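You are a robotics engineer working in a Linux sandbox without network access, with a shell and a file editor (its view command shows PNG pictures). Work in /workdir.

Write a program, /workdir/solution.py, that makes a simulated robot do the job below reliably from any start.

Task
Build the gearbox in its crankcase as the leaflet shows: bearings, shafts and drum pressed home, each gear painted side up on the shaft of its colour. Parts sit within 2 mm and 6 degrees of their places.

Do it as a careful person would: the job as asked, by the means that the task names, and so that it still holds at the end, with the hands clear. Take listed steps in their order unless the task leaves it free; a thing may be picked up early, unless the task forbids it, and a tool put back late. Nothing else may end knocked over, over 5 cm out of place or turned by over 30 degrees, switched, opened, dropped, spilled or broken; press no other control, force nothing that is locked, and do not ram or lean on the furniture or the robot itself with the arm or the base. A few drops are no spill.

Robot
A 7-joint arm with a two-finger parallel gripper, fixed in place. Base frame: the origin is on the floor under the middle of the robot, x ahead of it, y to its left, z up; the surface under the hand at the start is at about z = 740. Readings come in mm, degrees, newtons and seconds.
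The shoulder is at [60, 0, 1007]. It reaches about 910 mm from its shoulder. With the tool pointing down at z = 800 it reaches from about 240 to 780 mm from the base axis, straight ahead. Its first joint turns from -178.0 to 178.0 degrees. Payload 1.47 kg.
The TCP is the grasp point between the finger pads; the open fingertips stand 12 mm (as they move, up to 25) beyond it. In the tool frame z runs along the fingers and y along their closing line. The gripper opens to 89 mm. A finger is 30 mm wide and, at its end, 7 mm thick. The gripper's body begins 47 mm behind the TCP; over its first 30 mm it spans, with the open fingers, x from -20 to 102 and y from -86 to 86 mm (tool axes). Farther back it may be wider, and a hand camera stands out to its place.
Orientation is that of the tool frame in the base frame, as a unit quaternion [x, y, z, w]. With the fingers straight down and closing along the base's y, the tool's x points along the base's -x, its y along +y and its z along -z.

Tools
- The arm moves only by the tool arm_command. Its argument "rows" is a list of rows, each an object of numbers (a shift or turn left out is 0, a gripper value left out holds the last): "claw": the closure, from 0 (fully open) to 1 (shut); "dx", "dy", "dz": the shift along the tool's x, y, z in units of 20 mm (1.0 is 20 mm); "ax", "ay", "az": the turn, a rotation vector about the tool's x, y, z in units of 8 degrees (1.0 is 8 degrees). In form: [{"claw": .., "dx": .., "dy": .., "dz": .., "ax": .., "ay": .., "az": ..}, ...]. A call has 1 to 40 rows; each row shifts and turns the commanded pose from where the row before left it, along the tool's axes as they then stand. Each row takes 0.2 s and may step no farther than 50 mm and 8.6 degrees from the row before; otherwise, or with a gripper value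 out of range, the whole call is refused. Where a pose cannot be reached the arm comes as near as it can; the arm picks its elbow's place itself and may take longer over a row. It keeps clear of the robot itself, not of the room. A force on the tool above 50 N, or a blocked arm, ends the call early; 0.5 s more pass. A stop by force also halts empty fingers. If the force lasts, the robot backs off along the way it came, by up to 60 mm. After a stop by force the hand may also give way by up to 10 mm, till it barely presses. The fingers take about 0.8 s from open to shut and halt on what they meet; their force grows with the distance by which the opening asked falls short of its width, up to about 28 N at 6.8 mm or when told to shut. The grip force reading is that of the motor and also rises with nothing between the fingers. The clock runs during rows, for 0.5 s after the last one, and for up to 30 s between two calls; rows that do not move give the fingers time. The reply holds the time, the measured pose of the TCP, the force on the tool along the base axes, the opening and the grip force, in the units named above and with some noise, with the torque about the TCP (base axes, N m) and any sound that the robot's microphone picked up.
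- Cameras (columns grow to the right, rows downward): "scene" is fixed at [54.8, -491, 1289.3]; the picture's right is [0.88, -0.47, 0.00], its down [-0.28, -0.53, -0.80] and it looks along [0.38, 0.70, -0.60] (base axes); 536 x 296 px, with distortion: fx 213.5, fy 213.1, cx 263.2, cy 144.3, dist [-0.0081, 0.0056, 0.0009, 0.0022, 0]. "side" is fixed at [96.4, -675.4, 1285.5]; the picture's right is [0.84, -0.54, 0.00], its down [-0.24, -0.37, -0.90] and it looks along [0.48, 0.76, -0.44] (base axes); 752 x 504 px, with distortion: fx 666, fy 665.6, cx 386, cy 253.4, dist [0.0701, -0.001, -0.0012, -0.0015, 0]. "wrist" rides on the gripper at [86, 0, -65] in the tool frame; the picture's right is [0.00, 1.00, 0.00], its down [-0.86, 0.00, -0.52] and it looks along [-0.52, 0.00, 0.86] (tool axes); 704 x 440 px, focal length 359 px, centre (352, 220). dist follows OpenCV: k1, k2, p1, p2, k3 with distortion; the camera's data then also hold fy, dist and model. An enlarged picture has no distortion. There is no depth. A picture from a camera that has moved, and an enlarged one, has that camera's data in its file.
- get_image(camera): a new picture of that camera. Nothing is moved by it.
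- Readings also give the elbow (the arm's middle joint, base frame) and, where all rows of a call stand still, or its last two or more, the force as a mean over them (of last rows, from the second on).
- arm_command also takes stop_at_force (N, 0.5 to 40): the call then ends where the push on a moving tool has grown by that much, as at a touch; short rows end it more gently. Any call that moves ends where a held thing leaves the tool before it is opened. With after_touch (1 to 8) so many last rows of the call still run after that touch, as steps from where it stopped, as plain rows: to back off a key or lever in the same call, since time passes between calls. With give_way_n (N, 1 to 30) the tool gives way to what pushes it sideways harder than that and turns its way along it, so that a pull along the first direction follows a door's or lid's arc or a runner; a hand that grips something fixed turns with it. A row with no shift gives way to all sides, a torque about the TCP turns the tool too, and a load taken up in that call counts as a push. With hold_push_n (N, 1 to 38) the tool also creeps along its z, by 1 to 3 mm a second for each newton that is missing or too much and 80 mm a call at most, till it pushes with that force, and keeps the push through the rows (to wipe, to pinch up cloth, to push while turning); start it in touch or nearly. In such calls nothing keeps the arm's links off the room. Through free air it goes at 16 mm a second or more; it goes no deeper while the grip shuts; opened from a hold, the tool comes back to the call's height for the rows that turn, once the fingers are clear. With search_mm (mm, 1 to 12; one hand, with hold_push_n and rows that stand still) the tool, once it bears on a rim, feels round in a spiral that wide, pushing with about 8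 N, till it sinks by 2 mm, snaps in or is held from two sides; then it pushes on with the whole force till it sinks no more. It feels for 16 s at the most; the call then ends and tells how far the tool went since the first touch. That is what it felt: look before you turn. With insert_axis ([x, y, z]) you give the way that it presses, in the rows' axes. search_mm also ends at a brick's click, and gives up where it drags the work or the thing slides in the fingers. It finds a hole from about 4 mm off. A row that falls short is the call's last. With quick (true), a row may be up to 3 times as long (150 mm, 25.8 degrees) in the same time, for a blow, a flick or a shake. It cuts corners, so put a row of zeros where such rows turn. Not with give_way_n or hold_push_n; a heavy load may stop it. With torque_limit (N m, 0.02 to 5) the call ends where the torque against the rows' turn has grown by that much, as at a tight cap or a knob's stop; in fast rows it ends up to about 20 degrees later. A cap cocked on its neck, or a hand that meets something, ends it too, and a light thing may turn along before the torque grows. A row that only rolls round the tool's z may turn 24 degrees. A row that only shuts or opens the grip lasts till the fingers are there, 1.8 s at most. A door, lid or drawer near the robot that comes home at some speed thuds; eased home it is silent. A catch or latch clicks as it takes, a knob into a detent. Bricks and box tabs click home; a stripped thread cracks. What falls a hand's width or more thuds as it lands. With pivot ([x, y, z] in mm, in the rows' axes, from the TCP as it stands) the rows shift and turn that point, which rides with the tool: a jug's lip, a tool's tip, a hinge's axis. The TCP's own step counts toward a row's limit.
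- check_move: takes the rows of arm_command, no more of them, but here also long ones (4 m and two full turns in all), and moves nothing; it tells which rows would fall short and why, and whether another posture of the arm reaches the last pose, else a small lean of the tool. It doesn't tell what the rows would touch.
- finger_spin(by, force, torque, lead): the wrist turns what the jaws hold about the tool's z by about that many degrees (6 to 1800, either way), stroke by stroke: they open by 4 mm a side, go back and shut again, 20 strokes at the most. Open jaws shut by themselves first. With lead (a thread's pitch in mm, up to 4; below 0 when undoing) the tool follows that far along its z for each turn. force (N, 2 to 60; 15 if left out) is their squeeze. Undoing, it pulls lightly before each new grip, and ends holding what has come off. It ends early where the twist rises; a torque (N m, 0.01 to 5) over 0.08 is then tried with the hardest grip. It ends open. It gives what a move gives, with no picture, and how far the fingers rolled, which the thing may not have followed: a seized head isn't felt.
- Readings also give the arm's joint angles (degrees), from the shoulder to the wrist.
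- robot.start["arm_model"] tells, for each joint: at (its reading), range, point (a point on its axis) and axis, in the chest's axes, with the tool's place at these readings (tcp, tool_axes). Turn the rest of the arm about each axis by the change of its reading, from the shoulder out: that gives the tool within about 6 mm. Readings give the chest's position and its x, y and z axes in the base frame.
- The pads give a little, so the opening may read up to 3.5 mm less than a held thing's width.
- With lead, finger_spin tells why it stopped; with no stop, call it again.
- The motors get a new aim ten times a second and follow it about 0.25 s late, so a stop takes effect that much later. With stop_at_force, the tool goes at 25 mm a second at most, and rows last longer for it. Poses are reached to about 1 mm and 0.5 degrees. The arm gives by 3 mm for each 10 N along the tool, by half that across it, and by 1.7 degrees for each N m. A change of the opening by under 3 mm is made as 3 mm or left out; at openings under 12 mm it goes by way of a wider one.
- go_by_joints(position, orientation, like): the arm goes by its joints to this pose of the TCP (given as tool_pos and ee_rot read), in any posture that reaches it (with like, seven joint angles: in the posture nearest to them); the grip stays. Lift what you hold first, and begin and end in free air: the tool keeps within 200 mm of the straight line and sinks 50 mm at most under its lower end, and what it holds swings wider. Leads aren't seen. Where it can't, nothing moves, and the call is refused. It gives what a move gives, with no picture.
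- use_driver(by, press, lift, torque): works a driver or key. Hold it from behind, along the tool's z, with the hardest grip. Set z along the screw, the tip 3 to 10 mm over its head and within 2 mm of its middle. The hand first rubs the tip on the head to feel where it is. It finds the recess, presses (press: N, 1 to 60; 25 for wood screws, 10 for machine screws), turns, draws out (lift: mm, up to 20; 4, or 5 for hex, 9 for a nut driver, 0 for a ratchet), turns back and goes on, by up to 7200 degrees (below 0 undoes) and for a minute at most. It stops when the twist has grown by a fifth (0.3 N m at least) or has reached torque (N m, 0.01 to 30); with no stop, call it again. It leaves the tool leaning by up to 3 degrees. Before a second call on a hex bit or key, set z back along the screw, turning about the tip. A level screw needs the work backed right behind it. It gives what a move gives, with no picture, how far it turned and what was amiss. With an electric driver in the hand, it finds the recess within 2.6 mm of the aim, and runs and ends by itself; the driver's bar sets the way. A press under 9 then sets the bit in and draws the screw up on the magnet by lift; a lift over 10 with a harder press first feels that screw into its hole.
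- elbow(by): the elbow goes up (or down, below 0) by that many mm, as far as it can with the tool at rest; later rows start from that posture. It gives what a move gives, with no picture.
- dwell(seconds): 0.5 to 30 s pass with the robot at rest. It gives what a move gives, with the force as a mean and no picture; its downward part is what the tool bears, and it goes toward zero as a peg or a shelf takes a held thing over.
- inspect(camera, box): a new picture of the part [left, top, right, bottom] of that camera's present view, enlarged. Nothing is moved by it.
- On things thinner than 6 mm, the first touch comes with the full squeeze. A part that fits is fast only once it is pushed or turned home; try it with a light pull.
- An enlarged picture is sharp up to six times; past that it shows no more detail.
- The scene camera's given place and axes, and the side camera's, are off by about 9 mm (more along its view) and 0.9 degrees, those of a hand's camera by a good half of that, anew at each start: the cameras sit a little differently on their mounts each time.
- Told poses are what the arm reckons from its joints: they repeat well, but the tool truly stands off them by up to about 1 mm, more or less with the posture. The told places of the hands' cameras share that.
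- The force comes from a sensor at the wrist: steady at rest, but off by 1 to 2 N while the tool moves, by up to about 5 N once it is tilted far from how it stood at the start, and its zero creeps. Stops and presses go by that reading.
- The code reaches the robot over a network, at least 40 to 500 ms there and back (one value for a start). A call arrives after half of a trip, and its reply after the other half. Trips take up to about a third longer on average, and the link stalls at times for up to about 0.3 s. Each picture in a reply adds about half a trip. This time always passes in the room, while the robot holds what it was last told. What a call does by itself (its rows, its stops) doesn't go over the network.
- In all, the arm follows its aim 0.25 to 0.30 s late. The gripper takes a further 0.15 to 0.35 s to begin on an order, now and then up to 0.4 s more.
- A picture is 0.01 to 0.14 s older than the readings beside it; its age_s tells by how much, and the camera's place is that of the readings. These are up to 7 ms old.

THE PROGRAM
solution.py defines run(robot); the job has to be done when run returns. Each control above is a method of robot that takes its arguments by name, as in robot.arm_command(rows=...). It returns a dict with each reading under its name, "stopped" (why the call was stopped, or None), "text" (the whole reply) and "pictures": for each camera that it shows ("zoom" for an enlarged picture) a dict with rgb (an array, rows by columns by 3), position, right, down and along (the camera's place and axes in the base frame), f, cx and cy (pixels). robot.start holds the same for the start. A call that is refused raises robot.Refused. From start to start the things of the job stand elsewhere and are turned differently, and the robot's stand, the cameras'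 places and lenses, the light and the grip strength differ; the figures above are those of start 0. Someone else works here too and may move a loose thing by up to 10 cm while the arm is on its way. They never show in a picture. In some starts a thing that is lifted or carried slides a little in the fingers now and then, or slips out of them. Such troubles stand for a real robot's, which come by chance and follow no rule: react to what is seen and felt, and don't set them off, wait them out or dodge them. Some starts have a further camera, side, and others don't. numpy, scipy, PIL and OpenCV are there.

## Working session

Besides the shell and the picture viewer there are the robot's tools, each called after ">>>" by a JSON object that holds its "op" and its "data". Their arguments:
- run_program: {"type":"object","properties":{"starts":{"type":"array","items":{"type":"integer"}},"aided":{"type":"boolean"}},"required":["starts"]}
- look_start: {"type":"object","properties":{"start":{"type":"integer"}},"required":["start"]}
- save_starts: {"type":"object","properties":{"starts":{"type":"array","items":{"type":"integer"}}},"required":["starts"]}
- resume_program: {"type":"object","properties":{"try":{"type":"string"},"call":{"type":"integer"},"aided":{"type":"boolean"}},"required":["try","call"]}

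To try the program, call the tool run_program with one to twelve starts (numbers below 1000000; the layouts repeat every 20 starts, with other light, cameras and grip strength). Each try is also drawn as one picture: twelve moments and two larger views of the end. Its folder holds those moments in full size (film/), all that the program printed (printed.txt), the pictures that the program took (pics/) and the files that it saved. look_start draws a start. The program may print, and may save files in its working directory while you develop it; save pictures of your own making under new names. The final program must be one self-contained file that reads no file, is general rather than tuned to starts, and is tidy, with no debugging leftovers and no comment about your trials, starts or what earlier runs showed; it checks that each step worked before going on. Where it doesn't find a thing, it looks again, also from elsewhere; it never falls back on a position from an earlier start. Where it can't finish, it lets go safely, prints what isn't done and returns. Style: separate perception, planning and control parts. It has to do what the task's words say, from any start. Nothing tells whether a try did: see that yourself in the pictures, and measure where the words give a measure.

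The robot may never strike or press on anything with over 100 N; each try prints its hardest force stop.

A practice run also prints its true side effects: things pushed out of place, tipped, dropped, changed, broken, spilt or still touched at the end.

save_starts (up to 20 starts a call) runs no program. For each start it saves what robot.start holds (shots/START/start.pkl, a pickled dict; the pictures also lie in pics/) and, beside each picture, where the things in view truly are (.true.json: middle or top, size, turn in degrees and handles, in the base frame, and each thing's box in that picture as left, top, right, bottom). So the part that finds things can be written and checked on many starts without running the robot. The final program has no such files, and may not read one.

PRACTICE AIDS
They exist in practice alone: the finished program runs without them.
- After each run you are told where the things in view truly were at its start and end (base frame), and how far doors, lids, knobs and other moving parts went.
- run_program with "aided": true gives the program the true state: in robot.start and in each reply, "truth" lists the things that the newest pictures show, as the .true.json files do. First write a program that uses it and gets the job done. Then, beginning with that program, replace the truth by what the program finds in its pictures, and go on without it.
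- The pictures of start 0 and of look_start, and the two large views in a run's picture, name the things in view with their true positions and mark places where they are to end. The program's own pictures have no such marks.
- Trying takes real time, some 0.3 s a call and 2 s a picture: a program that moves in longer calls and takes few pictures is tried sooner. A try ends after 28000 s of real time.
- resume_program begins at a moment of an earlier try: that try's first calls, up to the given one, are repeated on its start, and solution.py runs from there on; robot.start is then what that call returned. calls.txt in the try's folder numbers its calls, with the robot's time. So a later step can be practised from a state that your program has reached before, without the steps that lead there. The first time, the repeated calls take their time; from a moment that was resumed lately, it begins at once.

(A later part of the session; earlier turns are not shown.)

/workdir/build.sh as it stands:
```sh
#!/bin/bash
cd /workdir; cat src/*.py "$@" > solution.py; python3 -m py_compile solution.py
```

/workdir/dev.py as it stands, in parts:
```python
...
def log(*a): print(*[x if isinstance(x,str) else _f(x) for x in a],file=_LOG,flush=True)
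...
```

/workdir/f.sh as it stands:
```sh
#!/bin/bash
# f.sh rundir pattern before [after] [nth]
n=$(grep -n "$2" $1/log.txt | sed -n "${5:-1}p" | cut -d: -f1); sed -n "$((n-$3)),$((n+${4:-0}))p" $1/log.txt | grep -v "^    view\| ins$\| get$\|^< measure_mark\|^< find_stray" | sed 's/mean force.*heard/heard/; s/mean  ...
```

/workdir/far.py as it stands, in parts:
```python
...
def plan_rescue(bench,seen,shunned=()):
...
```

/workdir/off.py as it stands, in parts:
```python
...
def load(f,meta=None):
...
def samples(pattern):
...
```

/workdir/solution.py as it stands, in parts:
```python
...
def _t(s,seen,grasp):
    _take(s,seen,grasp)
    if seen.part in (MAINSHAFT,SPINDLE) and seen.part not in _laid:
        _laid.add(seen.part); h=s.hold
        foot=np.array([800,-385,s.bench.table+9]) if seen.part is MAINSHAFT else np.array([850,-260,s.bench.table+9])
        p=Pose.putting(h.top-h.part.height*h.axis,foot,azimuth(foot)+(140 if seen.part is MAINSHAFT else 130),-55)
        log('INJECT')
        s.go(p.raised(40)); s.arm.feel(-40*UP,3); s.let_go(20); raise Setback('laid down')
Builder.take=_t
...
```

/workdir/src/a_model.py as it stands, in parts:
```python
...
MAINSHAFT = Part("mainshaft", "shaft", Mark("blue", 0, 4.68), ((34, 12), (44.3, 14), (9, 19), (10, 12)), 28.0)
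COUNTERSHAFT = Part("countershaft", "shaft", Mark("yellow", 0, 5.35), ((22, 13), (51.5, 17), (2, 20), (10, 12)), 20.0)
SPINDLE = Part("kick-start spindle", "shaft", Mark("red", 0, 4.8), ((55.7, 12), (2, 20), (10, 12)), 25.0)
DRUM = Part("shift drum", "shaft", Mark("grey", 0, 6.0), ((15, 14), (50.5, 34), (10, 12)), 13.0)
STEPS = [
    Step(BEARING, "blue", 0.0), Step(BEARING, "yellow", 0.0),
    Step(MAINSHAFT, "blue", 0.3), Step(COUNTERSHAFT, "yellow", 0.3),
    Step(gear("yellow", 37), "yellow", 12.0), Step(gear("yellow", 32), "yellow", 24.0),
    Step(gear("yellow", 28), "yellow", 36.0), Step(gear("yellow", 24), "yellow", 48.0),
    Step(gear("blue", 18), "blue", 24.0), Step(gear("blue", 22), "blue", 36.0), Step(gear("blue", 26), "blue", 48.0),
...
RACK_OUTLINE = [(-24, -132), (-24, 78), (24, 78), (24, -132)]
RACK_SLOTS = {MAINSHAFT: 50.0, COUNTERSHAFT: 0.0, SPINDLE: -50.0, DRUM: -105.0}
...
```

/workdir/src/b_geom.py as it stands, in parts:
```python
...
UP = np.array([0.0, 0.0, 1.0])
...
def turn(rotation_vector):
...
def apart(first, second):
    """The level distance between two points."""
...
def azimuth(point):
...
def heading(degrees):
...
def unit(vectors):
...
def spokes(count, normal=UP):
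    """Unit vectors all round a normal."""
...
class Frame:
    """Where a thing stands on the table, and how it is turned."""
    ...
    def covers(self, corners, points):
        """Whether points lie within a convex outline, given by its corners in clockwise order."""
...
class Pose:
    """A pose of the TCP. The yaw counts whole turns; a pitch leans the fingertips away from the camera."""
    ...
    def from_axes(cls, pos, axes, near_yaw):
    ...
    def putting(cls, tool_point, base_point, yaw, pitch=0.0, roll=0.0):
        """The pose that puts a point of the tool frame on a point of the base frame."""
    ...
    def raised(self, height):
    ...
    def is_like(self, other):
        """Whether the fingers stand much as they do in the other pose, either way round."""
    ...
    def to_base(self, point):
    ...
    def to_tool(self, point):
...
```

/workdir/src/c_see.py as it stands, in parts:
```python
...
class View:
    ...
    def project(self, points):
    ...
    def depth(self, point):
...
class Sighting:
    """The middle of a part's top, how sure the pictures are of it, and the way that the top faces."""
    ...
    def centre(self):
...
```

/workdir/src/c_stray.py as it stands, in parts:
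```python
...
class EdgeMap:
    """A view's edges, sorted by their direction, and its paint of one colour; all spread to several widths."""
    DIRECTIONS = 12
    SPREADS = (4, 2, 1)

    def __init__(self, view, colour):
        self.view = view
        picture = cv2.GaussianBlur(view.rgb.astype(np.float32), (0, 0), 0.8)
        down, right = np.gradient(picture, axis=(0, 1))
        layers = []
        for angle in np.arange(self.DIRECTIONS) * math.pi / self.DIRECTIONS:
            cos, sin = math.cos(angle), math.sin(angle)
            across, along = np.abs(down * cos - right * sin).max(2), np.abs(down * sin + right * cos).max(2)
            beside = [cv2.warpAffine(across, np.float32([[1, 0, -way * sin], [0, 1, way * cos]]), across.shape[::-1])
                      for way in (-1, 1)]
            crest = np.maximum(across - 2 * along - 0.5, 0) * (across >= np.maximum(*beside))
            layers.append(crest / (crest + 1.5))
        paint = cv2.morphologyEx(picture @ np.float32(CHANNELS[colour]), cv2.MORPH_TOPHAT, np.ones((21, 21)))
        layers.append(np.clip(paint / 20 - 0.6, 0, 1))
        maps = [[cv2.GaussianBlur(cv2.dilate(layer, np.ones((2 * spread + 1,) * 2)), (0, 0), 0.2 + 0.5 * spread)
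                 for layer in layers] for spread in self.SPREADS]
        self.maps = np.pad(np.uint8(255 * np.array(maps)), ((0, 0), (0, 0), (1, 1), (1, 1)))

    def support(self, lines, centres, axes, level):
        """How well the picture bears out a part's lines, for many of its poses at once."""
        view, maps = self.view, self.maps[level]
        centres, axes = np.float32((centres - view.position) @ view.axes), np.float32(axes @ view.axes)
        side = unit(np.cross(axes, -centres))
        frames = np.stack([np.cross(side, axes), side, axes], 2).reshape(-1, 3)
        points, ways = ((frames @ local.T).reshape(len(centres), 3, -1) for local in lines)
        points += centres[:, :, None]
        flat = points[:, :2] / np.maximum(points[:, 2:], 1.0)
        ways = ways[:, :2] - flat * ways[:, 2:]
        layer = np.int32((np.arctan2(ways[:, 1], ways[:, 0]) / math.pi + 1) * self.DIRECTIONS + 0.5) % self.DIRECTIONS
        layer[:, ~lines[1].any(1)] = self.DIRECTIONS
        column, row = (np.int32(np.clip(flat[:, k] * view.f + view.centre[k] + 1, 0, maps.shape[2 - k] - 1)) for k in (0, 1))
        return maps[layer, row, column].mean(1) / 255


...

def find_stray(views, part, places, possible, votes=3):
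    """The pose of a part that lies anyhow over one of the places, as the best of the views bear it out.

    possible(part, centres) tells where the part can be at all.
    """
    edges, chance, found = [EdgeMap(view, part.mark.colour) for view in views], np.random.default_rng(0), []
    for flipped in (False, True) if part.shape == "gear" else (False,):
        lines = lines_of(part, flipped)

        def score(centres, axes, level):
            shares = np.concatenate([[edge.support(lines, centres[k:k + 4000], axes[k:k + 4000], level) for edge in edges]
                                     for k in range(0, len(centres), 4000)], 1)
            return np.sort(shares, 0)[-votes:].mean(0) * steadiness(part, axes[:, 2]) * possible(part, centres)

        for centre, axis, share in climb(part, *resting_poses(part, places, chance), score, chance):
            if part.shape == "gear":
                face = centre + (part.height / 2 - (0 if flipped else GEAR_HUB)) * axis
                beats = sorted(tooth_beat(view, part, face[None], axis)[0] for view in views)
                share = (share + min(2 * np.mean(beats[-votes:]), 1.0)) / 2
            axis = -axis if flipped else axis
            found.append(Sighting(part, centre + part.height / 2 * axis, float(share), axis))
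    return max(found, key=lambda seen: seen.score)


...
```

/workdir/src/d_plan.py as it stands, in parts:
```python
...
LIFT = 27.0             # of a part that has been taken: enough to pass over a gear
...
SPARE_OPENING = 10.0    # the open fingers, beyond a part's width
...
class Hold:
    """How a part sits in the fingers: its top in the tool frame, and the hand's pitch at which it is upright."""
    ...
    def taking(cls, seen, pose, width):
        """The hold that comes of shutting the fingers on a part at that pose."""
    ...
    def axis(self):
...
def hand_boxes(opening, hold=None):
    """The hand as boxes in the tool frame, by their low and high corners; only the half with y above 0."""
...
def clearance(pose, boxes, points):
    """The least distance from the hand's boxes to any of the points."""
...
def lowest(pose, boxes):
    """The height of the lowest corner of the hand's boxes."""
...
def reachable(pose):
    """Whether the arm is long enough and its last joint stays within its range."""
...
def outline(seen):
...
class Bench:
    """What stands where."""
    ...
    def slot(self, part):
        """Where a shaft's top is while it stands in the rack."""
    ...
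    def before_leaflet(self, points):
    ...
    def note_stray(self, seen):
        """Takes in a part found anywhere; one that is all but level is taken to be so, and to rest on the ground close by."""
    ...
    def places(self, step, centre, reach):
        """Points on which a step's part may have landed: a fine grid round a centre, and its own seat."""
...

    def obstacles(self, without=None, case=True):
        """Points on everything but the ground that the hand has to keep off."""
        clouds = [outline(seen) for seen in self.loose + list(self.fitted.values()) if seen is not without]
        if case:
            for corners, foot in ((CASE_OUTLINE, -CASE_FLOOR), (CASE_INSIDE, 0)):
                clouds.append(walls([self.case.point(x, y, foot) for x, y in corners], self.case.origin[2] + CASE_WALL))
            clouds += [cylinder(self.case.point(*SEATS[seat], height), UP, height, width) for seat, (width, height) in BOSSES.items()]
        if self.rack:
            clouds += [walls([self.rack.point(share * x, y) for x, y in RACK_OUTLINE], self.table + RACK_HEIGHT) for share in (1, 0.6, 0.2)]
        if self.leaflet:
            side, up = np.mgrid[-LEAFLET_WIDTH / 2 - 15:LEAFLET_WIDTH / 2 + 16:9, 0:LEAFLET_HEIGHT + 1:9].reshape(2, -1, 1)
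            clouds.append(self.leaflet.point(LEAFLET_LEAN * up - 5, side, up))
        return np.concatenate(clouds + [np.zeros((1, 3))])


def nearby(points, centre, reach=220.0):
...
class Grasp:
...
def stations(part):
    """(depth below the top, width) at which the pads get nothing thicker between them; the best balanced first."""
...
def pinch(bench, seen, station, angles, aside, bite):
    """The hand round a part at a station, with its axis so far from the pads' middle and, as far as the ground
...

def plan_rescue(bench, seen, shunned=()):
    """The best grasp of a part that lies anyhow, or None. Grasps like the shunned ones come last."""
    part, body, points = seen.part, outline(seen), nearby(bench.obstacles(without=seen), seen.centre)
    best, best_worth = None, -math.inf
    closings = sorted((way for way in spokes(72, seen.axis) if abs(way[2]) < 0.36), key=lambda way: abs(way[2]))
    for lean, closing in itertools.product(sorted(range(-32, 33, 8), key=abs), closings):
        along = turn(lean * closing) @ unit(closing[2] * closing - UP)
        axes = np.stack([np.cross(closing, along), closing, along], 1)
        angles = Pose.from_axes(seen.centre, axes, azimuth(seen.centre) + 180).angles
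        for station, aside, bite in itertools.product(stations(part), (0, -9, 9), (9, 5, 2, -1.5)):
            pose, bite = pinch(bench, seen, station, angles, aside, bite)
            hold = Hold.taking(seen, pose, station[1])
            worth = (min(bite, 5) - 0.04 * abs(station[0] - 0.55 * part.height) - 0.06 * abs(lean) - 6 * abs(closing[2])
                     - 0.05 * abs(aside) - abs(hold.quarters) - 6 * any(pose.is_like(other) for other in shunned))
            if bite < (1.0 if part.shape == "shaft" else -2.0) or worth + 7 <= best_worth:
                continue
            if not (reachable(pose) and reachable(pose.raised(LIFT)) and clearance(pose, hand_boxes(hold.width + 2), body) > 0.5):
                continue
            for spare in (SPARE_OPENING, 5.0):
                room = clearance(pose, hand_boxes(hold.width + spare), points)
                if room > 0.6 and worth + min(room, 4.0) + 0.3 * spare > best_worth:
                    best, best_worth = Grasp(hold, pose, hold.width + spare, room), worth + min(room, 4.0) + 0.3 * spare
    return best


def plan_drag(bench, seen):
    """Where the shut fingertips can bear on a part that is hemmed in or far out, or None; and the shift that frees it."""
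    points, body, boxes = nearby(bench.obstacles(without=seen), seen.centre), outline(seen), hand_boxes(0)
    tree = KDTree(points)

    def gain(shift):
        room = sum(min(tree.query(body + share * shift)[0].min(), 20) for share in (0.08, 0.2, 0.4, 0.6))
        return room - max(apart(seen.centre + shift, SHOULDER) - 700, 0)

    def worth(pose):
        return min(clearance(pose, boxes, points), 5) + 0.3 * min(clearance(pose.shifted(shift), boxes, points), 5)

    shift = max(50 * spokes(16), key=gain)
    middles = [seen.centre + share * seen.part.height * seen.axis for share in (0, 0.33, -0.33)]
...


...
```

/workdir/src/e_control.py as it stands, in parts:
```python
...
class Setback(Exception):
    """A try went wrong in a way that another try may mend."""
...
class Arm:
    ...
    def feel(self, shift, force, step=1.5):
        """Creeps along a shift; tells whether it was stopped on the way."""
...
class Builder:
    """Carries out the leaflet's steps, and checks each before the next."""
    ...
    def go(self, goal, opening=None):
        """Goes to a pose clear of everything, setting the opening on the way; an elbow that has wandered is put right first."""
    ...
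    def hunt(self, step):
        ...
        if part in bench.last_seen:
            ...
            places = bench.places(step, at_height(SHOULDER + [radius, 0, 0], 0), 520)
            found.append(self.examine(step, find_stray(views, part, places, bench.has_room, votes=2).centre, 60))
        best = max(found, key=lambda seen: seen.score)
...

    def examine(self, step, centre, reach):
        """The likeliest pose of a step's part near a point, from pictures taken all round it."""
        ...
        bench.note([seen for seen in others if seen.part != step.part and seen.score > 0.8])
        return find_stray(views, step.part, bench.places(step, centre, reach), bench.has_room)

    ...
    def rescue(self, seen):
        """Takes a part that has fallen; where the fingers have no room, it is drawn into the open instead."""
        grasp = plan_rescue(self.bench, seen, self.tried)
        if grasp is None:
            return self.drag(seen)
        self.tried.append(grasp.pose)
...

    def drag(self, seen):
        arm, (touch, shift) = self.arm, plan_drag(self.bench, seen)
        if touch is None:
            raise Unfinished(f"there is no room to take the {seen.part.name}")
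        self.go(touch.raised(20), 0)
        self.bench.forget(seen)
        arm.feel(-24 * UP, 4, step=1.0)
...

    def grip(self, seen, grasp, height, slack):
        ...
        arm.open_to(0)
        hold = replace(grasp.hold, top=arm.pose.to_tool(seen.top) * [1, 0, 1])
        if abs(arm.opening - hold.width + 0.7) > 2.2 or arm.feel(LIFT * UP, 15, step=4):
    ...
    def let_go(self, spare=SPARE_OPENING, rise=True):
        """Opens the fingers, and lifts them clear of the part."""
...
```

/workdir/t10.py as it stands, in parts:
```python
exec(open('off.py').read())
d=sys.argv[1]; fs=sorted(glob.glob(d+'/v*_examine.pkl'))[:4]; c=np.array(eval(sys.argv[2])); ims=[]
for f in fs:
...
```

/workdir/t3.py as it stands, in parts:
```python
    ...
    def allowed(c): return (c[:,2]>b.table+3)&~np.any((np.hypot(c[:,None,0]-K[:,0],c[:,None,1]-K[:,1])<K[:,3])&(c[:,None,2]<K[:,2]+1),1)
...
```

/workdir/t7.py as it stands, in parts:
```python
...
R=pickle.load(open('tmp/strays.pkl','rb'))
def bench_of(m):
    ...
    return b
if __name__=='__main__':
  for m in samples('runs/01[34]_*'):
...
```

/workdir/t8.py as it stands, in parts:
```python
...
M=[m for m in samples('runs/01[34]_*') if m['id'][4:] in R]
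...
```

View /workdir/tmp/a.png

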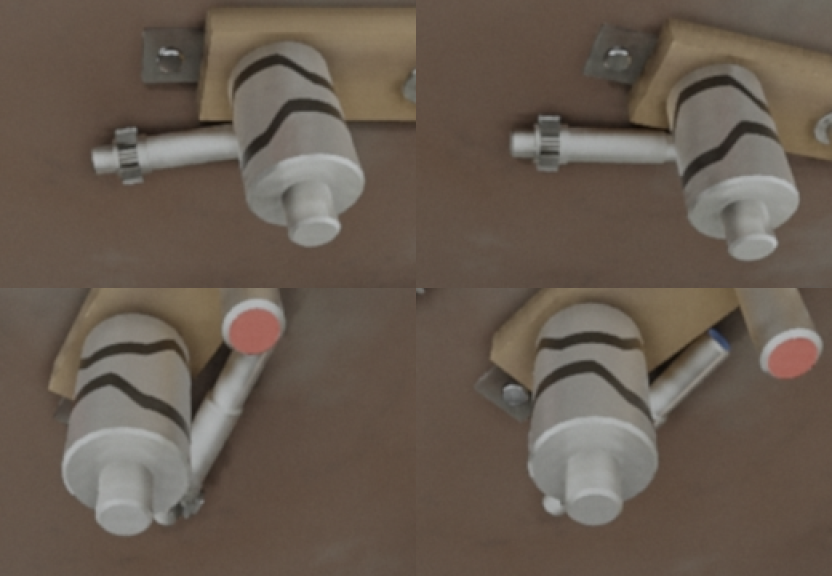

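```bash
cd /workdir && cat > t11.py <<'E'
exec(open('t8.py').read().split("def one")[0])
def case(k):
    rng=np.random.default_rng(k)
    if k<3:
        key=('24_3','26_3','24_3')[k]; m=[m for m in M if m['id'][4:]==key][0]; b=bench_of(m)
        ax=unit(np.array([-0.17,0.98,-0.04])); b.note_stray(Sighting(m['part'],R[key][0],1.0,R[key][1]) if k<2 else Sighting(MAINSHAFT,np.array([777,-310,748])+48.6*ax,1.0,ax)); return b,b.loose[-1]
    m=M[rng.integers(len(M))]; b=bench_of(m); part=[MAINSHAFT,COUNTERSHAFT,SPINDLE,DRUM][k%4]
    b.loose=[s for s in b.loose if s.part!=part]; b.fitted={a:s for a,s in b.fitted.items() if s.part!=part}
    order=list(RACK_SLOTS); b.loose=[s for s in b.loose if s.part.shape!='shaft']+[Sighting(p,b.slot(p)) for p in order[order.index(part)+1:]]
    tree=KDTree(b.obstacles())
    while True:
        c=b.slot(part)+rng.uniform(30,110)*heading(rng.uniform(-100,100)); c[2]=b.table+part.girth/2-1; ax=heading(rng.uniform(0,360))
        seen=Sighting(part,c+part.height/2*ax,1.0,ax); o=outline(seen)
        if tree.query(o)[0].min()>1.5 and np.all(b.before_leaflet(o)) and not b.rack.covers(RACK_OUTLINE,o).any(): break
    b.loose.append(seen); return b,seen
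def one(k):
    b,seen=case(k)
    if plan_rescue(b,seen): return None
    part=seen.part; pts=nearby(b.obstacles(without=seen),seen.centre); res={}
    sts=stations(part); ends=[(3,part.sections[0][1]),(part.height-14,part.girth),(part.height-5,part.girth)]
    h=math.degrees(math.atan2(seen.axis[1],seen.axis[0]))
    for skew,side,pitch,st,aside,roll in itertools.product((0,-15,15,-30,30),(0,180),(0,-16,16,-32,32,-45,-58),sts+ends,(0,-10,10),(0,-12,12)):
        yaw=(h+side+skew-azimuth(seen.centre))%360+azimuth(seen.centre)
        pose,bite=pinch(b,seen,st,(yaw,pitch,roll),aside,5)
        key=(abs(skew),abs(pitch)>33,st in ends)
        if key in res or bite<1 or not(reachable(pose) and reachable(pose.raised(LIFT))): continue
        bx=hand_boxes(st[1]+5+30*abs(math.tan(math.radians(skew))))
        if lowest(pose,bx[2:])>b.table+1 and clearance(pose,bx,pts)>0.6: res[key]=1
    return k,part.name[:5],seen.centre.round()[:2],round(h%180),' '.join('%d%s%s'%(a,'L'*l,'E'*e) for a,l,e in sorted(res))
if __name__=='__main__':
  with Pool(2) as p: out=p.map(one,range(63),1)
  for o in out:
    if o: print(*o)
E
time python3 t11.py
```

```text
0 mains [ 781. -113.] 114 0E 15E 30E
1 mains [799. -54.] 143 
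2 mains [ 777. -310.] 100 30 30E
8 mains [ 826. -205.] 104 0LE 15E 15LE 30 30E 30LE
22 kick- [ 836. -279.] 67 
34 kick- [ 803. -320.] 54 
40 mains [ 813. -129.] 137 
42 kick- [ 834. -259.] 82 30 30E 30L 30LE
46 kick- [ 832. -238.] 89 15 15E 15L 15LE 30 30E 30L 30LE
55 shift [ 795. -379.] 83 15 15E 15L 15LE 30 30E 30L 30LE
58 kick- [ 803. -320.] 75 15L
real	0m53.461s
user	1m40.056s
sys	0m0.148s
```

```bash
cd /workdir && cat t3.py; cp -r src old/src_023; python3 - <<'E'
p='/workdir/src/c_stray.py'; s=open(p).read()
s=s.replace('''spread to several widths."""
    DIRECTIONS = 12
    SPREADS = (4, 2, 1)

    def __init__(self, view, colour):
''','''spread to several widths.

    What the screens, each a cloud of points, cover in the picture counts neither for nor against a pose.
    """
    DIRECTIONS = 12
    SPREADS = (4, 2, 1)
    LEAST_SHOWN = 0.65

    def __init__(self, view, colour, screens):
''')
s=s.replace('''        self.maps = np.pad(np.uint8(255 * np.array(maps)), ((0, 0), (0, 0), (1, 1), (1, 1)))
''','''        shown = np.ones(picture.shape[:2], np.uint8)
        for screen in screens:
            if view.depth(screen.mean(0)) > 60:
                cv2.fillConvexPoly(shown, cv2.convexHull(np.int32(view.project(screen))), 0)
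        self.maps = np.pad(np.uint8(255 * np.array(maps)) * shown, ((0, 0), (0, 0), (1, 1), (1, 1)))
        self.shown = np.pad(shown, 1, constant_values=1)
''')
s=s.replace('''        return maps[layer, row, column].mean(1) / 255
''','''        return maps[layer, row, column].mean(1) / 255 / np.maximum(self.shown[row, column].mean(1), self.LEAST_SHOWN)
''')
s=s.replace('def find_stray(views, part, places, possible, votes=3):','def find_stray(views, part, places, possible, screens, votes=3):')
s=s.replace('''    possible(part, centres) tells where the part can be at all.
''','''    possible(part, centres) tells where the part can be at all; screens are the things that may hide it.
''')
s=s.replace('EdgeMap(view, part.mark.colour)','EdgeMap(view, part.mark.colour, screens)')
open(p,'w').write(s)
p='/workdir/src/d_plan.py'; s=open(p).read()
s=s.replace('''    def obstacles(self, without''','''    def screens(self):
        """Points on each of the standing shafts, behind which a stray part may lie."""
        return [outline(seen) for seen in self.loose if seen.part.shape == "shaft" and seen.upright]

    def obstacles(self, without''')
open(p,'w').write(s)
p='/workdir/src/e_control.py'; s=open(p).read()
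s=s.replace('''            found.append(self.examine(step, find_stray(views, part, places, bench.has_room, votes=2).centre, 60))''','''            guess = find_stray(views, part, places, bench.has_room, bench.screens(), votes=2)
            found.append(self.examine(step, guess.centre, 60))''')
s=s.replace('bench.places(step, centre, reach), bench.has_room)','bench.places(step, centre, reach), bench.has_room, bench.screens())')
open(p,'w').write(s)
E
```

```text
exec(open('off.py').read())
from multiprocessing import Pool
def bench_from(m):
    b=Bench(Frame(*m['case'])); b.rack=Frame(*m['rack']); b.loose=[Sighting(PARTS[n],t) for n,t in m['loose']]; b.fitted={STEPS[k]:Sighting(STEPS[k].part,t) for k,t in m['fitted']}
    return b
OLD=pickle.load(open('tmp/strays0.pkl','rb'))
def one(m):
    cv2.setNumThreads(1)
    b=bench_from(m); vs=[load(f) for f in m['files']]; t=m['t']; t0=time.time()
    known=[np.array(x['centre']) for x in m['truth'] if x is not t and x['centre']!=t['centre']]
    rng=np.random.default_rng(1); N=200000
    P=m['here']+np.c_[rng.uniform(-130,130,(N,2)),np.zeros(N)]
    ins=b.case.covers(CASE_OUTLINE,P); P[:,2]=np.where(ins,b.case.origin[2],b.table)
    K=[]
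    for x in m['truth']:
        if x['centre']==t['centre'] or x['name']=='leaflet': continue
        c=np.array(x['centre']); sz=x['size']
        if 60<x['tilt']<120:
            tp,ax=min(OLD.values(),key=lambda e:abs(np.linalg.norm(e[0]-c)-40)+np.linalg.norm(np.cross(e[0]-c,e[1])))
            K+=[[*(c+d*ax)[:2],c[2]+8,10] for d in range(-40,41,10)]
        elif sz[2]<20 or m['part'].shape=='shaft': K.append([*c[:2],c[2]+sz[2]/2,sz[0]/2+(0 if m['part'].shape=='shaft' else 0.3*m['part'].girth)])
    K=np.array(K)
    def allowed(c): return (c[:,2]>b.table+3)&~np.any((np.hypot(c[:,None,0]-K[:,0],c[:,None,1]-K[:,1])<K[:,3])&(c[:,None,2]<K[:,2]+1),1)
    s=find_stray(vs,m['part'],P,allowed); dt=time.time()-t0
    c=np.array(t['centre'])
    P2=P[np.hypot(*(P-c)[:,:2].T)>max(m['part'].height,m['part'].girth)*0.7+20]; al=allowed
    s2=s if os.environ.get('Q') else find_stray(vs,m['part'],P2,lambda x:al(x)&(np.hypot(*(x-c)[:,:2].T)>max(m['part'].height,m['part'].girth)*0.7+20))
    return m['id'][4:],m['part'].name[:19].replace(' gear with',''),'%.2f/%.2f'%(s.score,s2.score),np.round(s.centre-c).astype(int).tolist(),'tilt %.0f/%d'%(math.degrees(math.acos(s.axis[2])),t['tilt']),int(apart(c,m['here'])),'%.2f %.2f'%(s.raw,s.beat) if hasattr(s,'raw') else '',s.top,s.axis
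S=[m for m in samples('runs/01[34]_*') if m['t'] and m['files'] and (len(sys.argv)<2 or m['id'][4:] in sys.argv[1:])]
with Pool(os.cpu_count()) as p: R=p.map(one,S,1)
for r in R:
    if np.abs(r[3]).max()>2 or r[1][:3] in('yel','blu') or os.environ.get('V'): print(*r[:-2])
for k in sorted({r[1] for r in R}):
    if k[:3] not in('yel','blu'): print(k,*sorted(r[2].replace('0.','') for r in R if r[1]==k and np.abs(r[3]).max()<=3))
pickle.dump({r[0]:r[-2:] for r in R},open('tmp/strays.pkl','wb'))
```

```bash
cd /workdir && cp tmp/strays.pkl tmp/strays_keep.pkl && cat > t12.py <<'E'
src=open('t3.py').read().split("S=[m for")[0].replace("P,allowed)","P,allowed_,scr)").replace("    s=find_stray","    allowed_=lambda p,c:allowed(c); scr=b.screens() if MODE else []\n    s=find_stray").replace("lambda x:al(x)&(np.hypot(*(x-c)[:,:2].T)>max(m['part'].height,m['part'].girth)*0.7+20))","lambda p,x:al(x)&(np.hypot(*(x-c)[:,:2].T)>max(m['part'].height,m['part'].girth)*0.7+20),scr)")
exec(src)
S=[m for m in samples('runs/01[34]_*') if m['t'] and m['files'] and apart(m['here'],(740,-210))<200]
res=[]
for MODE in (0,1):
    with Pool(2) as p: res.append(p.map(one,S,1))
for a,b in zip(*res):
    if a[2]!=b[2]: print(a[0],a[1][:8],a[2],b[2],np.abs(a[3]).max(),np.abs(b[3]).max())
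print(len(S))
for d in ('runs/023_start140','runs/023_start141'):
    vs=[load(f) for f in sorted(glob.glob(d+'/v*_examine.pkl'))[:4]]
    b=Bench(Frame(np.array([602.3,37.3,785]),0)); b.rack=Frame(np.array([740,-190,740.]),0); b.loose=[Sighting(p,b.slot(p)) for p in (COUNTERSHAFT,SPINDLE,DRUM)]
    s=find_stray(vs,MAINSHAFT,b.places(STEPS[2],np.array([790,-340,740.]),130),b.has_room,b.screens()); print(s.centre.round(),s.score)
E
time timeout 570 python3 t12.py
```

```text
42_5 kick-sta 0.88/0.61 0.88/0.62 1 2
45_8 kick-sta 0.69/0.54 0.69/0.53 3 2
23_7 blue 26  0.86/0.25 0.86/0.26 1 1
24_4 counters 0.76/0.55 0.77/0.55 2 2
24_5 kick-sta 0.56/0.56 0.57/0.57 430 416
25_4 counters 0.69/0.45 0.69/0.44 1 1
26_5 kick-sta 0.79/0.58 0.79/0.59 1 1
26
[ 780. -313.  748.] 0.5781815860247234
[ 780. -314.  748.] 0.7107431576619252
real	8m58.921s
user	17m17.636s
sys	0m14.545s
```

```bash
cd /workdir && python3 - <<'E'
p='/workdir/src/d_plan.py'; s=open(p).read()
a=s.index('def plan_rescue'); b=s.index('def plan_drag')
s=s[:a]+'''def plan_rescue(bench, seen, shunned=(), skew=0.0):
    """The best grasp of a part that lies anyhow, or None. Grasps like the shunned ones come last.

    With a skew, the shutting fingers turn a lying shaft by so many degrees.
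    """
    part, body, points = seen.part, outline(seen), nearby(bench.obstacles(without=seen), seen.centre)
    best, best_worth, axis, slack = None, -math.inf, turn(skew * UP) @ seen.axis, 0.65 * abs(skew)
    ends = {station: replace(seen, top=seen.top + station[0] * (axis - seen.axis), axis=axis) for station in stations(part)}
    if skew:
        ends = {station: end for station, end in ends.items() if KDTree(points).query(outline(end))[0].min() > 2}
    closings = sorted((way for way in spokes(72, axis) if abs(way[2]) < 0.36), key=lambda way: abs(way[2]))
    for lean, closing in itertools.product(sorted(range(-32, 33, 8), key=abs), closings):
        along = turn(lean * closing) @ unit(closing[2] * closing - UP)
        axes = np.stack([np.cross(closing, along), closing, along], 1)
        angles = Pose.from_axes(seen.centre, axes, azimuth(seen.centre) + 180).angles
        for (station, end), aside, bite in itertools.product(ends.items(), (0, -9, 9), (9, 5, 2, -1.5)):
            pose, bite = pinch(bench, end, station, angles, aside, bite)
            hold, width = Hold.taking(end, pose, station[1]), station[1] + slack
            worth = (min(bite, 5) - 0.04 * abs(station[0] - 0.55 * part.height) - 0.06 * abs(lean) - 6 * abs(closing[2])
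                     - 0.05 * abs(aside) - abs(hold.quarters) - 6 * any(pose.is_like(other) for other in shunned))
            if bite < (1.0 if part.shape == "shaft" else -2.0) or worth + 7 <= best_worth:
                continue
            if not (reachable(pose) and reachable(pose.raised(LIFT)) and clearance(pose, hand_boxes(width + 2), body) > 0.5):
                continue
            for spare in (SPARE_OPENING, 5.0):
                room = clearance(pose, hand_boxes(width + spare), points)
                if room > 0.6 and worth + min(room, 4.0) + 0.3 * spare > best_worth:
                    best, best_worth = Grasp(hold, pose, width + spare, room), worth + min(room, 4.0) + 0.3 * spare
    return best


'''+s[b:]
s=s.replace('''def plan_drag(bench, seen):
    """Where the shut fingertips can bear on a part that is hemmed in or far out, or None; and the shift that frees it."""
''','''def plan_drag(bench, seen, tries=0):
    """Where the shut fingertips can bear on a part that is hemmed in or far out, or None; and the shift that frees it.

    Each further try goes another way.
    """
''')
s=s.replace('shift = max(50 * spokes(16), key=gain)','shift = sorted(50 * spokes(12), key=gain, reverse=True)[tries % 4]')
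open(p,'w').write(s)
p='/workdir/src/e_control.py'; s=open(p).read()
s=s.replace('''        grasp = plan_rescue(self.bench, seen, self.tried)
        if grasp is None:
''','''        skews = (0, 15, -15, 30, -30) if seen.part.shape == "shaft" and abs(seen.axis[2]) < 0.2 else (0,)
        grasp = next(filter(None, (plan_rescue(self.bench, seen, self.tried, skew) for skew in skews)), None)
        if grasp is None:
''')
s=s.replace('plan_drag(self.bench, seen)','plan_drag(self.bench, seen, len(self.tried))')
s=s.replace('''        self.go(touch.raised(20), 0)
''','''        self.tried.append(touch)
        self.go(touch.raised(20), 0)
''')
s=s.replace('top=arm.pose.to_tool(seen.top) * [1, 0, 1])','top=arm.pose.to_tool(pose.to_base(grasp.hold.top)) * [1, 0, 1])')
open(p,'w').write(s)
E
cat > t13.py <<'E'
exec(open('t11.py').read().split("def one(k):\n    b,seen")[0])
def one(k):
    b,seen=case(k); t0=time.time()
    for skew in (0,15,-15,30,-30):
        g=plan_rescue(b,seen,(),skew)
        if g: return k,skew,g.pose.angles.round(),round(g.opening),round(g.room,1),g.hold.quarters,round(time.time()-t0)
    return k,None,plan_drag(b,seen)[1].round(),round(time.time()-t0)
with Pool(2) as p:
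    for o in p.map(one,(0,1,2,8,22,34,40,42,46,55,58,5,6),1): print(*o)
E
python3 t13.py
```

```text
0 None [-43.  25.   0.] 5
1 None [-25. -43.  -0.] 8
2 None [-43.  25.   0.] 3
8 30 [134. -32.   0.] 42 5.3 1 5
22 None [-43.  25.   0.] 5
34 30 [ 82.  -8. -20.] 42 3.0 1 4
40 None [-50.   0.   0.] 6
42 30 [106. -31. -12.] 42 9.4 -1 4
46 15 [ 98. -23. -16.] 32 21.0 1 2
55 15 [ 89. -31. -18.] 54 24.2 -1 2
58 None [-25.  43.   0.] 5
5 0 [283.   0.  20.] 27 4.4 1 1
6 0 [243.  -0.  20.] 22 22.7 -1 1
```

```bash
cd /workdir && cat > far.py <<'E'


# ---- dev: lay shafts down far out
_laid=set()
_take=Builder.take
def _t(s,seen,grasp):
    _take(s,seen,grasp)
    if seen.part.shape=='shaft' and seen.part not in _laid:
        _laid.add(seen.part); h=s.hold
        rng=np.random.default_rng(int(abs(s.bench.case.yaw)*1e6)+len(_laid))
        for _ in range(500):
            foot=np.array([rng.uniform(810,860),rng.uniform(-330,-190),s.bench.table+(9 if seen.part is not DRUM else 13)])
            p=Pose.putting(h.top-h.part.height*h.axis,foot,azimuth(foot)+rng.uniform(105,140),-55)
            pts=s.bench.obstacles(); bx=hand_boxes(h.width+20,h)
            if reachable(p.raised(60)) and reachable(p) and clearance(p,bx,pts)>8 and p.pos[0]>805: break
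        else: return
        log('INJECT')
        s.go(p.raised(40)); s.arm.feel(-40*UP,3); s.let_go(20); raise Setback('laid down')
Builder.take=_t
E
./build.sh dev.py far.py
```

```text
(no output)
```

>>> {"op": "run_program", "data": {"starts": [142,143]}}

```text
start 142: the program ran to its end; ended at 735 s after 318 calls; force stops 0; side effects: none; picture: runs/024_start142/film.png
truly, at the start (base frame, mm): biggest yellow-ringed gear middle [768.0, 351.0, 746.0], turned -85.0 degrees; big yellow-ringed gear middle [459.0, 119.0, 746.0], turned -63.0 degrees; small yellow-ringed gear middle [667.0, 211.0, 746.0], turned -90.0 degrees; smallest yellow-ringed gear middle [530.0, 287.0, 746.0], turned -100.0 degrees; small blue-ringed gear middle [582.0, -134.0, 746.0], turned -84.0 degrees; medium blue-ringed gear middle [666.0, 293.0, 746.0], turned -74.0 degrees; big blue-ringed gear middle [657.0, -102.0, 746.0], turned -93.0 degrees; red-ringed gear middle [546.0, -282.0, 746.0], turned -73.0 degrees; gearbox bearing middle [518.0, -147.0, 745.0], turned -111.0 degrees; gearbox bearing middle [478.0, -80.0, 745.0], turned -62.0 degrees; mainshaft middle [740.0, -140.0, 793.0], turned -90.0 degrees; countershaft middle [740.0, -190.0, 787.0], turned -90.0 degrees; kick-start spindle middle [740.0, -240.0, 778.0], turned -90.0 degrees; shift drum middle [740.0, -295.0, 782.0], turned -90.0 degrees
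truly, at the end (base frame, mm): biggest yellow-ringed gear middle [635.0, 37.0, 803.0], turned -38.0 degrees; big yellow-ringed gear middle [635.0, 38.0, 815.0], turned -64.0 degrees; small yellow-ringed gear middle [635.0, 37.0, 827.0], turned -90.0 degrees; smallest yellow-ringed gear middle [635.0, 37.0, 839.0], turned -101.0 degrees; small blue-ringed gear middle [635.0, 75.0, 815.0], turned -83.0 degrees; medium blue-ringed gear middle [635.0, 75.0, 827.0], turned -75.0 degrees; big blue-ringed gear middle [635.0, 75.0, 839.0], turned -93.0 degrees; red-ringed gear middle [635.0, -6.0, 803.0], turned -74.0 degrees; gearbox bearing middle [635.0, 37.0, 790.0], turned -108.0 degrees; gearbox bearing middle [635.0, 75.0, 790.0], turned -63.0 degrees; mainshaft middle [635.0, 75.0, 834.0], turned -90.0 degrees; countershaft middle [635.0, 37.0, 828.0], turned -24.0 degrees; kick-start spindle middle [635.0, -6.0, 819.0], turned -114.0 degrees; shift drum middle [643.0, 121.0, 823.0], turned -125.0 degrees; leaflet middle [872.0, -43.0, 873.0], turned -89.0 degrees
Trying again: the yellow gear with 28 teeth did not come up in the fingers.
The gearbox is built.

start 143: the program ran to its end; ended at 1317 s after 522 calls; force stops 0; side effects: none; picture: runs/024_start143/film.png
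truly, at the start (base frame, mm): biggest yellow-ringed gear middle [816.0, 198.0, 746.0], turned -86.0 degrees; big yellow-ringed gear middle [562.0, 241.0, 746.0], turned -124.0 degrees; small yellow-ringed gear middle [707.0, 258.0, 746.0], turned -70.0 degrees; smallest yellow-ringed gear middle [567.0, 424.0, 746.0], turned -100.0 degrees; small blue-ringed gear middle [645.0, -181.0, 746.0], turned -97.0 degrees; medium blue-ringed gear middle [496.0, 323.0, 746.0], turned -86.0 degrees; big blue-ringed gear middle [670.0, -129.0, 746.0], turned -88.0 degrees; red-ringed gear middle [667.0, -316.0, 746.0], turned -108.0 degrees; gearbox bearing middle [590.0, -121.0, 745.0], turned -65.0 degrees; gearbox bearing middle [527.0, -70.0, 745.0], turned -119.0 degrees; mainshaft middle [740.0, -140.0, 793.0], turned -90.0 degrees; countershaft middle [740.0, -190.0, 787.0], turned -90.0 degrees; kick-start spindle middle [740.0, -240.0, 778.0], turned -90.0 degrees; shift drum middle [740.0, -295.0, 782.0], turned -90.0 degrees
truly, at the end (base frame, mm): biggest yellow-ringed gear middle [635.0, 38.0, 803.0], turned -26.0 degrees; big yellow-ringed gear middle [635.0, 37.0, 815.0], turned -125.0 degrees; small yellow-ringed gear middle [635.0, 37.0, 827.0], turned -72.0 degrees; smallest yellow-ringed gear middle [635.0, 38.0, 839.0], turned -101.0 degrees; small blue-ringed gear middle [635.0, 75.0, 815.0], turned -98.0 degrees; medium blue-ringed gear middle [635.0, 75.0, 827.0], turned -86.0 degrees; big blue-ringed gear middle [635.0, 75.0, 839.0], turned -46.0 degrees; red-ringed gear middle [635.0, -6.0, 803.0], turned -84.0 degrees; gearbox bearing middle [635.0, 75.0, 790.0], turned -65.0 degrees; gearbox bearing middle [635.0, 37.0, 790.0], turned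 -112.0 degrees; mainshaft middle [635.0, 75.0, 834.0], turned -91.0 degrees; countershaft middle [635.0, 37.0, 828.0], turned 171.0 degrees; kick-start spindle middle [635.0, -6.0, 819.0], turned -44.0 degrees; shift drum middle [643.0, 121.0, 823.0], turned -126.0 degrees
Trying again: laid down.
Trying again: laid down.
Trying again: laid down.
Trying again: a move ended early (stopped in row 4: the held thing left the tool).
The gearbox is built.
```

```bash
cd /workdir && ./sum.sh runs/024_*; grep -h "^> grip" runs/024_start143/log.txt | grep -i "ax\[" | cut -c1-200 | head -8; W=170 ./f.sh runs/024_start142 "grip RAISED" 9 0 1;  W=170 ./f.sh runs/022_start140 "grip RAISED" 9 0 1
```

```text
== runs/024_start142
   yellow28>yellow  !yellow  did not come up in  HUNT X[668,210,744] 0.93 ax[-0.07,-0.01,1.0]
   steps 14 searches 1 resets 2 J 52 reach 0
== runs/024_start143
   mainshaft>blue  INJ HUNT X[830,-165,748] 0.77 ax[-0.35,0.94,-0.05] RESCUE p-60.9 PARK snap@17.5
   countershaft>yellow  p-2.0 INJ HUNT X[823,-243,748] 0.75 ax[-0.24,0.97,-0.03] RESCUE p59.6 PARK p32.3 snap@28.0
   kick-start spindle>red  p-4.0 INJ HUNT X[821,-174,748] 0.85 ax[-0.56,0.82,-0.05] RESCUE p69.1 PARK p33.7 snap@21.6
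   shift drum>drum  p-10.0 INJ HUNT X[740,-295,783] 0.66 TS X[681,35,789] 0.47 ax[0.04,0.99,-0.12] TS X[634,7.3,814] 0.44 ax[-0.06,0.02,1.0] TS X[740,-295,782] 0.69 p-10.0 snap@23.0
   steps 14 searches 3 resets 5 J 94 reach 0
> grip  S(mainshaft [830.4,-165.7,748.2] 0.77 ax[-0.35,0.94,-0.05]) G(P[824.3,-153.9,772.0][288.2,31.9,4.6] o24 c16.3) 28 6
> grip  S(countershaft [823.8,-243.7,748.9] 0.75 ax[-0.24,0.97,-0.03]) G(P[811.8,-204.1,772.1][101.3,-31.9,-5.4] o23 c14.1) 28 6
> grip  S(countershaft [513.0,-329.2,749.6] 1.00 ax[0.59,0.81,-0.05]) G(P[516.3,-324.6,766.9][54.0,-60.5,0.0] o23 c0.0) 4 4
> grip  S(kick-start spindle [821.5,-174.6,748.5] 0.85 ax[-0.56,0.82,-0.05]) G(P[817.6,-168.6,770.7][124.6,-24.0,0.5] o22 c24.1) 28 6
> grip  S(kick-start spindle [580.9,-277.0,748.5] 1.00 ax[-0.47,-0.88,-0.07]) G(P[574.3,-289.4,766.9][242.0,-60.5,0.0] o18 c0.0) 4 4
< look_closely Fit([667.21,210.95,752.4] M9.16/11.64 1.00)
> grip  S(yellow28 [667.2,210.9,746.4] 1.06) G(P[667.2,210.9,766.3][90,0,0] o52 c15.9) 18.00 2
  #157 350  n5 P[667.2,210.5,784.2][90,-0.2,0] F [0,0.4,-0.1] w 51.50 J-12/47  
  #158 352 stop_a=6 n5 P[667.2,211.3,766.3][90,-0.1,0.1] F [0.3,0.6,-0.1] w 51.50 J-11/48 
  #159 354  n4 P[667.2,211.2,766.5][90,-0.2,0] F [0.4,0.5,-0.1] w 41.60 J-11/48  
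  #160 356 stop_a=15 n7 P[667.1,211,787.1][90,-0.2,0] F [-0.1,0.5,-0.3] w 0.00 J-11/46 r 6: the held thing left the tool
  #161 358  n4 P[667,211,787.1][90,-0.1,0.1] F [0,0.5,-0.2] w 51.50 J-11/46  
< grip RAISED Setback('the yellow gear with 28 teeth did not come up in the fingers')

< look_closely Fit([585.13,210.06,752.3] M9.20/11.63 1.00)
> grip  S(yellow28 [585.1,210.1,746.3] 1.01) G(P[585.1,210.1,766.2][90,0,0] o52 c15.9) 18.00 2
  #181 406  n5 P[584.8,210.3,784.2][90.3,0.2,0.1] F [-0.1,0.7,-0.6] w 51.70 J4/31  
  #182 408 stop_a=6 n5 P[585.2,210.2,766.2][90.3,0.2,0.1] F [0.2,0.5,-0.3] w 51.70 J4/34  stops so far: 1
  #183 410  n4 P[585.1,210.1,766.3][90.3,0.2,0.1] F [0.2,0.6,-0.2] w 0.00 J4/33  
  #184 412  n4 P[585.1,210.1,766.3][90.3,0.2,0.1] F [0.2,0.6,-0.3] w 51.70 J4/33  
< grip RAISED Setback('the yellow gear with 28 teeth did not come up in the fingers')
```

```bash
cd /workdir && cat > far2.py <<'E'


# ---- dev: mainshaft laid against the rack's back; other shafts laid in the open and taken skewed
_pr=plan_rescue; _laid=set()
def plan_rescue(bench,seen,shunned=(),skew=0):
    if seen.part in (COUNTERSHAFT,SPINDLE,DRUM) and abs(seen.axis[2])<0.2 and abs(skew)<(15 if seen.part is DRUM else 30): return None
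    return _pr(bench,seen,shunned,skew)
_take=Builder.take
def _t(s,seen,grasp):
    _take(s,seen,grasp)
    if seen.part.shape=='shaft' and seen.part not in _laid:
        _laid.add(seen.part); h=s.hold
        foot=np.array([800,-385,s.bench.table+9]) if seen.part is MAINSHAFT else np.array([600,-400,s.bench.table+13])
        p=Pose.putting(h.top-h.part.height*h.axis,foot,azimuth(foot)+140,-55)
        log('INJECT')
        s.go(p.raised(40)); s.arm.feel(-40*UP,3); s.let_go(20); raise Setback('laid down')
Builder.take=_t
E
./build.sh dev.py far2.py
```

```text
(no output)
```

>>> {"op": "run_program", "data": {"starts": [141,144]}}

```text
start 141: the program ran to its end; ended at 2482 s after 623 calls; force stops 0; side effects: none; picture: runs/025_start141/film.png
truly, at the start (base frame, mm): biggest yellow-ringed gear middle [690.0, 370.0, 746.0], turned -70.0 degrees; big yellow-ringed gear middle [538.0, 172.0, 746.0], turned -69.0 degrees; small yellow-ringed gear middle [681.0, 265.0, 746.0], turned -81.0 degrees; smallest yellow-ringed gear middle [571.0, 387.0, 746.0], turned -97.0 degrees; small blue-ringed gear middle [636.0, -168.0, 746.0], turned -77.0 degrees; medium blue-ringed gear middle [528.0, 327.0, 746.0], turned -110.0 degrees; big blue-ringed gear middle [656.0, -99.0, 746.0], turned -108.0 degrees; red-ringed gear middle [526.0, -192.0, 746.0], turned -105.0 degrees; gearbox bearing middle [526.0, -116.0, 745.0], turned -59.0 degrees; gearbox bearing middle [605.0, -233.0, 745.0], turned -97.0 degrees; mainshaft middle [740.0, -140.0, 793.0], turned -90.0 degrees; countershaft middle [740.0, -190.0, 787.0], turned -90.0 degrees; kick-start spindle middle [740.0, -240.0, 778.0], turned -90.0 degrees; shift drum middle [740.0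, -295.0, 782.0], turned -90.0 degrees
truly, at the end (base frame, mm): biggest yellow-ringed gear middle [690.0, 370.0, 746.0], turned -70.0 degrees; big yellow-ringed gear middle [538.0, 172.0, 746.0], turned -69.0 degrees; small yellow-ringed gear middle [681.0, 265.0, 746.0], turned -81.0 degrees; smallest yellow-ringed gear middle [571.0, 387.0, 746.0], turned -97.0 degrees; small blue-ringed gear middle [636.0, -168.0, 746.0], turned -77.0 degrees; medium blue-ringed gear middle [528.0, 327.0, 746.0], turned -110.0 degrees; big blue-ringed gear middle [656.0, -99.0, 746.0], turned -108.0 degrees; red-ringed gear middle [526.0, -192.0, 746.0], turned -105.0 degrees; gearbox bearing middle [635.0, 37.0, 790.0], turned -58.0 degrees; gearbox bearing middle [635.0, 75.0, 790.0], turned -98.0 degrees; mainshaft middle [793.0, -294.0, 748.0], turned 14.0 degrees; countershaft middle [740.0, -190.0, 787.0], turned -90.0 degrees; kick-start spindle middle [740.0, -240.0, 778.0], turned -90.0 degrees; shift drum middle [453.0, -381.0, 757.0], turned 25.0 degrees
Trying again: laid down.
Stopped: the mainshaft could not be fitted. Not fitted: mainshaft, countershaft, yellow gear with 37 teeth, yellow gear with 32 teeth, yellow gear with 28 teeth, yellow gear with 24 teeth, blue gear with 18 teeth, blue gear with 22 teeth, blue gear with 26 teeth, kick-start spindle, red gear with 20 teeth, shift drum.

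start 144: the program ran to its end; ended at 3381 s after 1099 calls; force stops 0; side effects: none; picture: runs/025_start144/film.png
truly, at the start (base frame, mm): biggest yellow-ringed gear middle [702.0, 347.0, 746.0], turned -76.0 degrees; big yellow-ringed gear middle [498.0, 120.0, 746.0], turned -108.0 degrees; small yellow-ringed gear middle [618.0, 224.0, 746.0], turned -105.0 degrees; smallest yellow-ringed gear middle [567.0, 437.0, 746.0], turned -91.0 degrees; small blue-ringed gear middle [626.0, -158.0, 746.0], turned -81.0 degrees; medium blue-ringed gear middle [540.0, 197.0, 746.0], turned -81.0 degrees; big blue-ringed gear middle [532.0, -68.0, 746.0], turned -113.0 degrees; red-ringed gear middle [661.0, -318.0, 746.0], turned -109.0 degrees; gearbox bearing middle [682.0, -106.0, 745.0], turned -118.0 degrees; gearbox bearing middle [584.0, -211.0, 745.0], turned -87.0 degrees; mainshaft middle [740.0, -140.0, 793.0], turned -90.0 degrees; countershaft middle [740.0, -190.0, 787.0], turned -90.0 degrees; kick-start spindle middle [740.0, -240.0, 778.0], turned -90.0 degrees; shift drum middle [740.0, -295.0, 782.0], turned -90.0 degrees
truly, at the end (base frame, mm): biggest yellow-ringed gear middle [702.0, 347.0, 746.0], turned -76.0 degrees; big yellow-ringed gear middle [498.0, 120.0, 746.0], turned -108.0 degrees; small yellow-ringed gear middle [618.0, 224.0, 746.0], turned -105.0 degrees; smallest yellow-ringed gear middle [567.0, 437.0, 746.0], turned -91.0 degrees; small blue-ringed gear middle [626.0, -158.0, 746.0], turned -81.0 degrees; medium blue-ringed gear middle [540.0, 197.0, 746.0], turned -81.0 degrees; big blue-ringed gear middle [532.0, -68.0, 746.0], turned -113.0 degrees; red-ringed gear middle [654.0, -325.0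, 746.0], turned -114.0 degrees; gearbox bearing middle [635.0, 75.0, 790.0], turned 26.0 degrees; gearbox bearing middle [635.0, 37.0, 790.0], turned -87.0 degrees; mainshaft middle [786.0, -299.0, 748.0], turned 14.0 degrees; countershaft middle [740.0, -190.0, 787.0], turned -90.0 degrees; kick-start spindle middle [740.0, -240.0, 778.0], turned -90.0 degrees; shift drum middle [676.0, -307.0, 757.0], turned 50.0 degrees
Trying again: laid down.
Stopped: . Not fitted: mainshaft, countershaft, yellow gear with 37 teeth, yellow gear with 32 teeth, yellow gear with 28 teeth, yellow gear with 24 teeth, blue gear with 18 teeth, blue gear with 22 teeth, blue gear with 26 teeth, kick-start spindle, red gear with 20 teeth, shift drum.
1329, in go
    arm.move(*path)
    ~~~~~~~~^^^^^^^
  File "solution.py", line 1237, in move
    self._follow(poses, step, rest)
    ~~~~~~~~~~~~^^^^^^^^^^^^^^^^^^^
  File "solution.py", line 1229, in _follow
    self._send(path[first:first + 40])
    ~~~~~~~~~~^^^^^^^^^^^^^^^^^^^^^^^^
  File "solution.py", line 1213, in _send
    self._read(self.robot.arm_command(rows=rows, **options), path[-1].yaw)
               ~~~~~~~~~~~~~~~~~~~~~~^^^^^^^^^^^^^^^^^^^^^^
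  File "solution.py", line 1775, in f
    s.n+=1; assert s.n<1100; r=_CALL(s,k,kw); s.last=r
                   ^^^^^^^^
AssertionError
```

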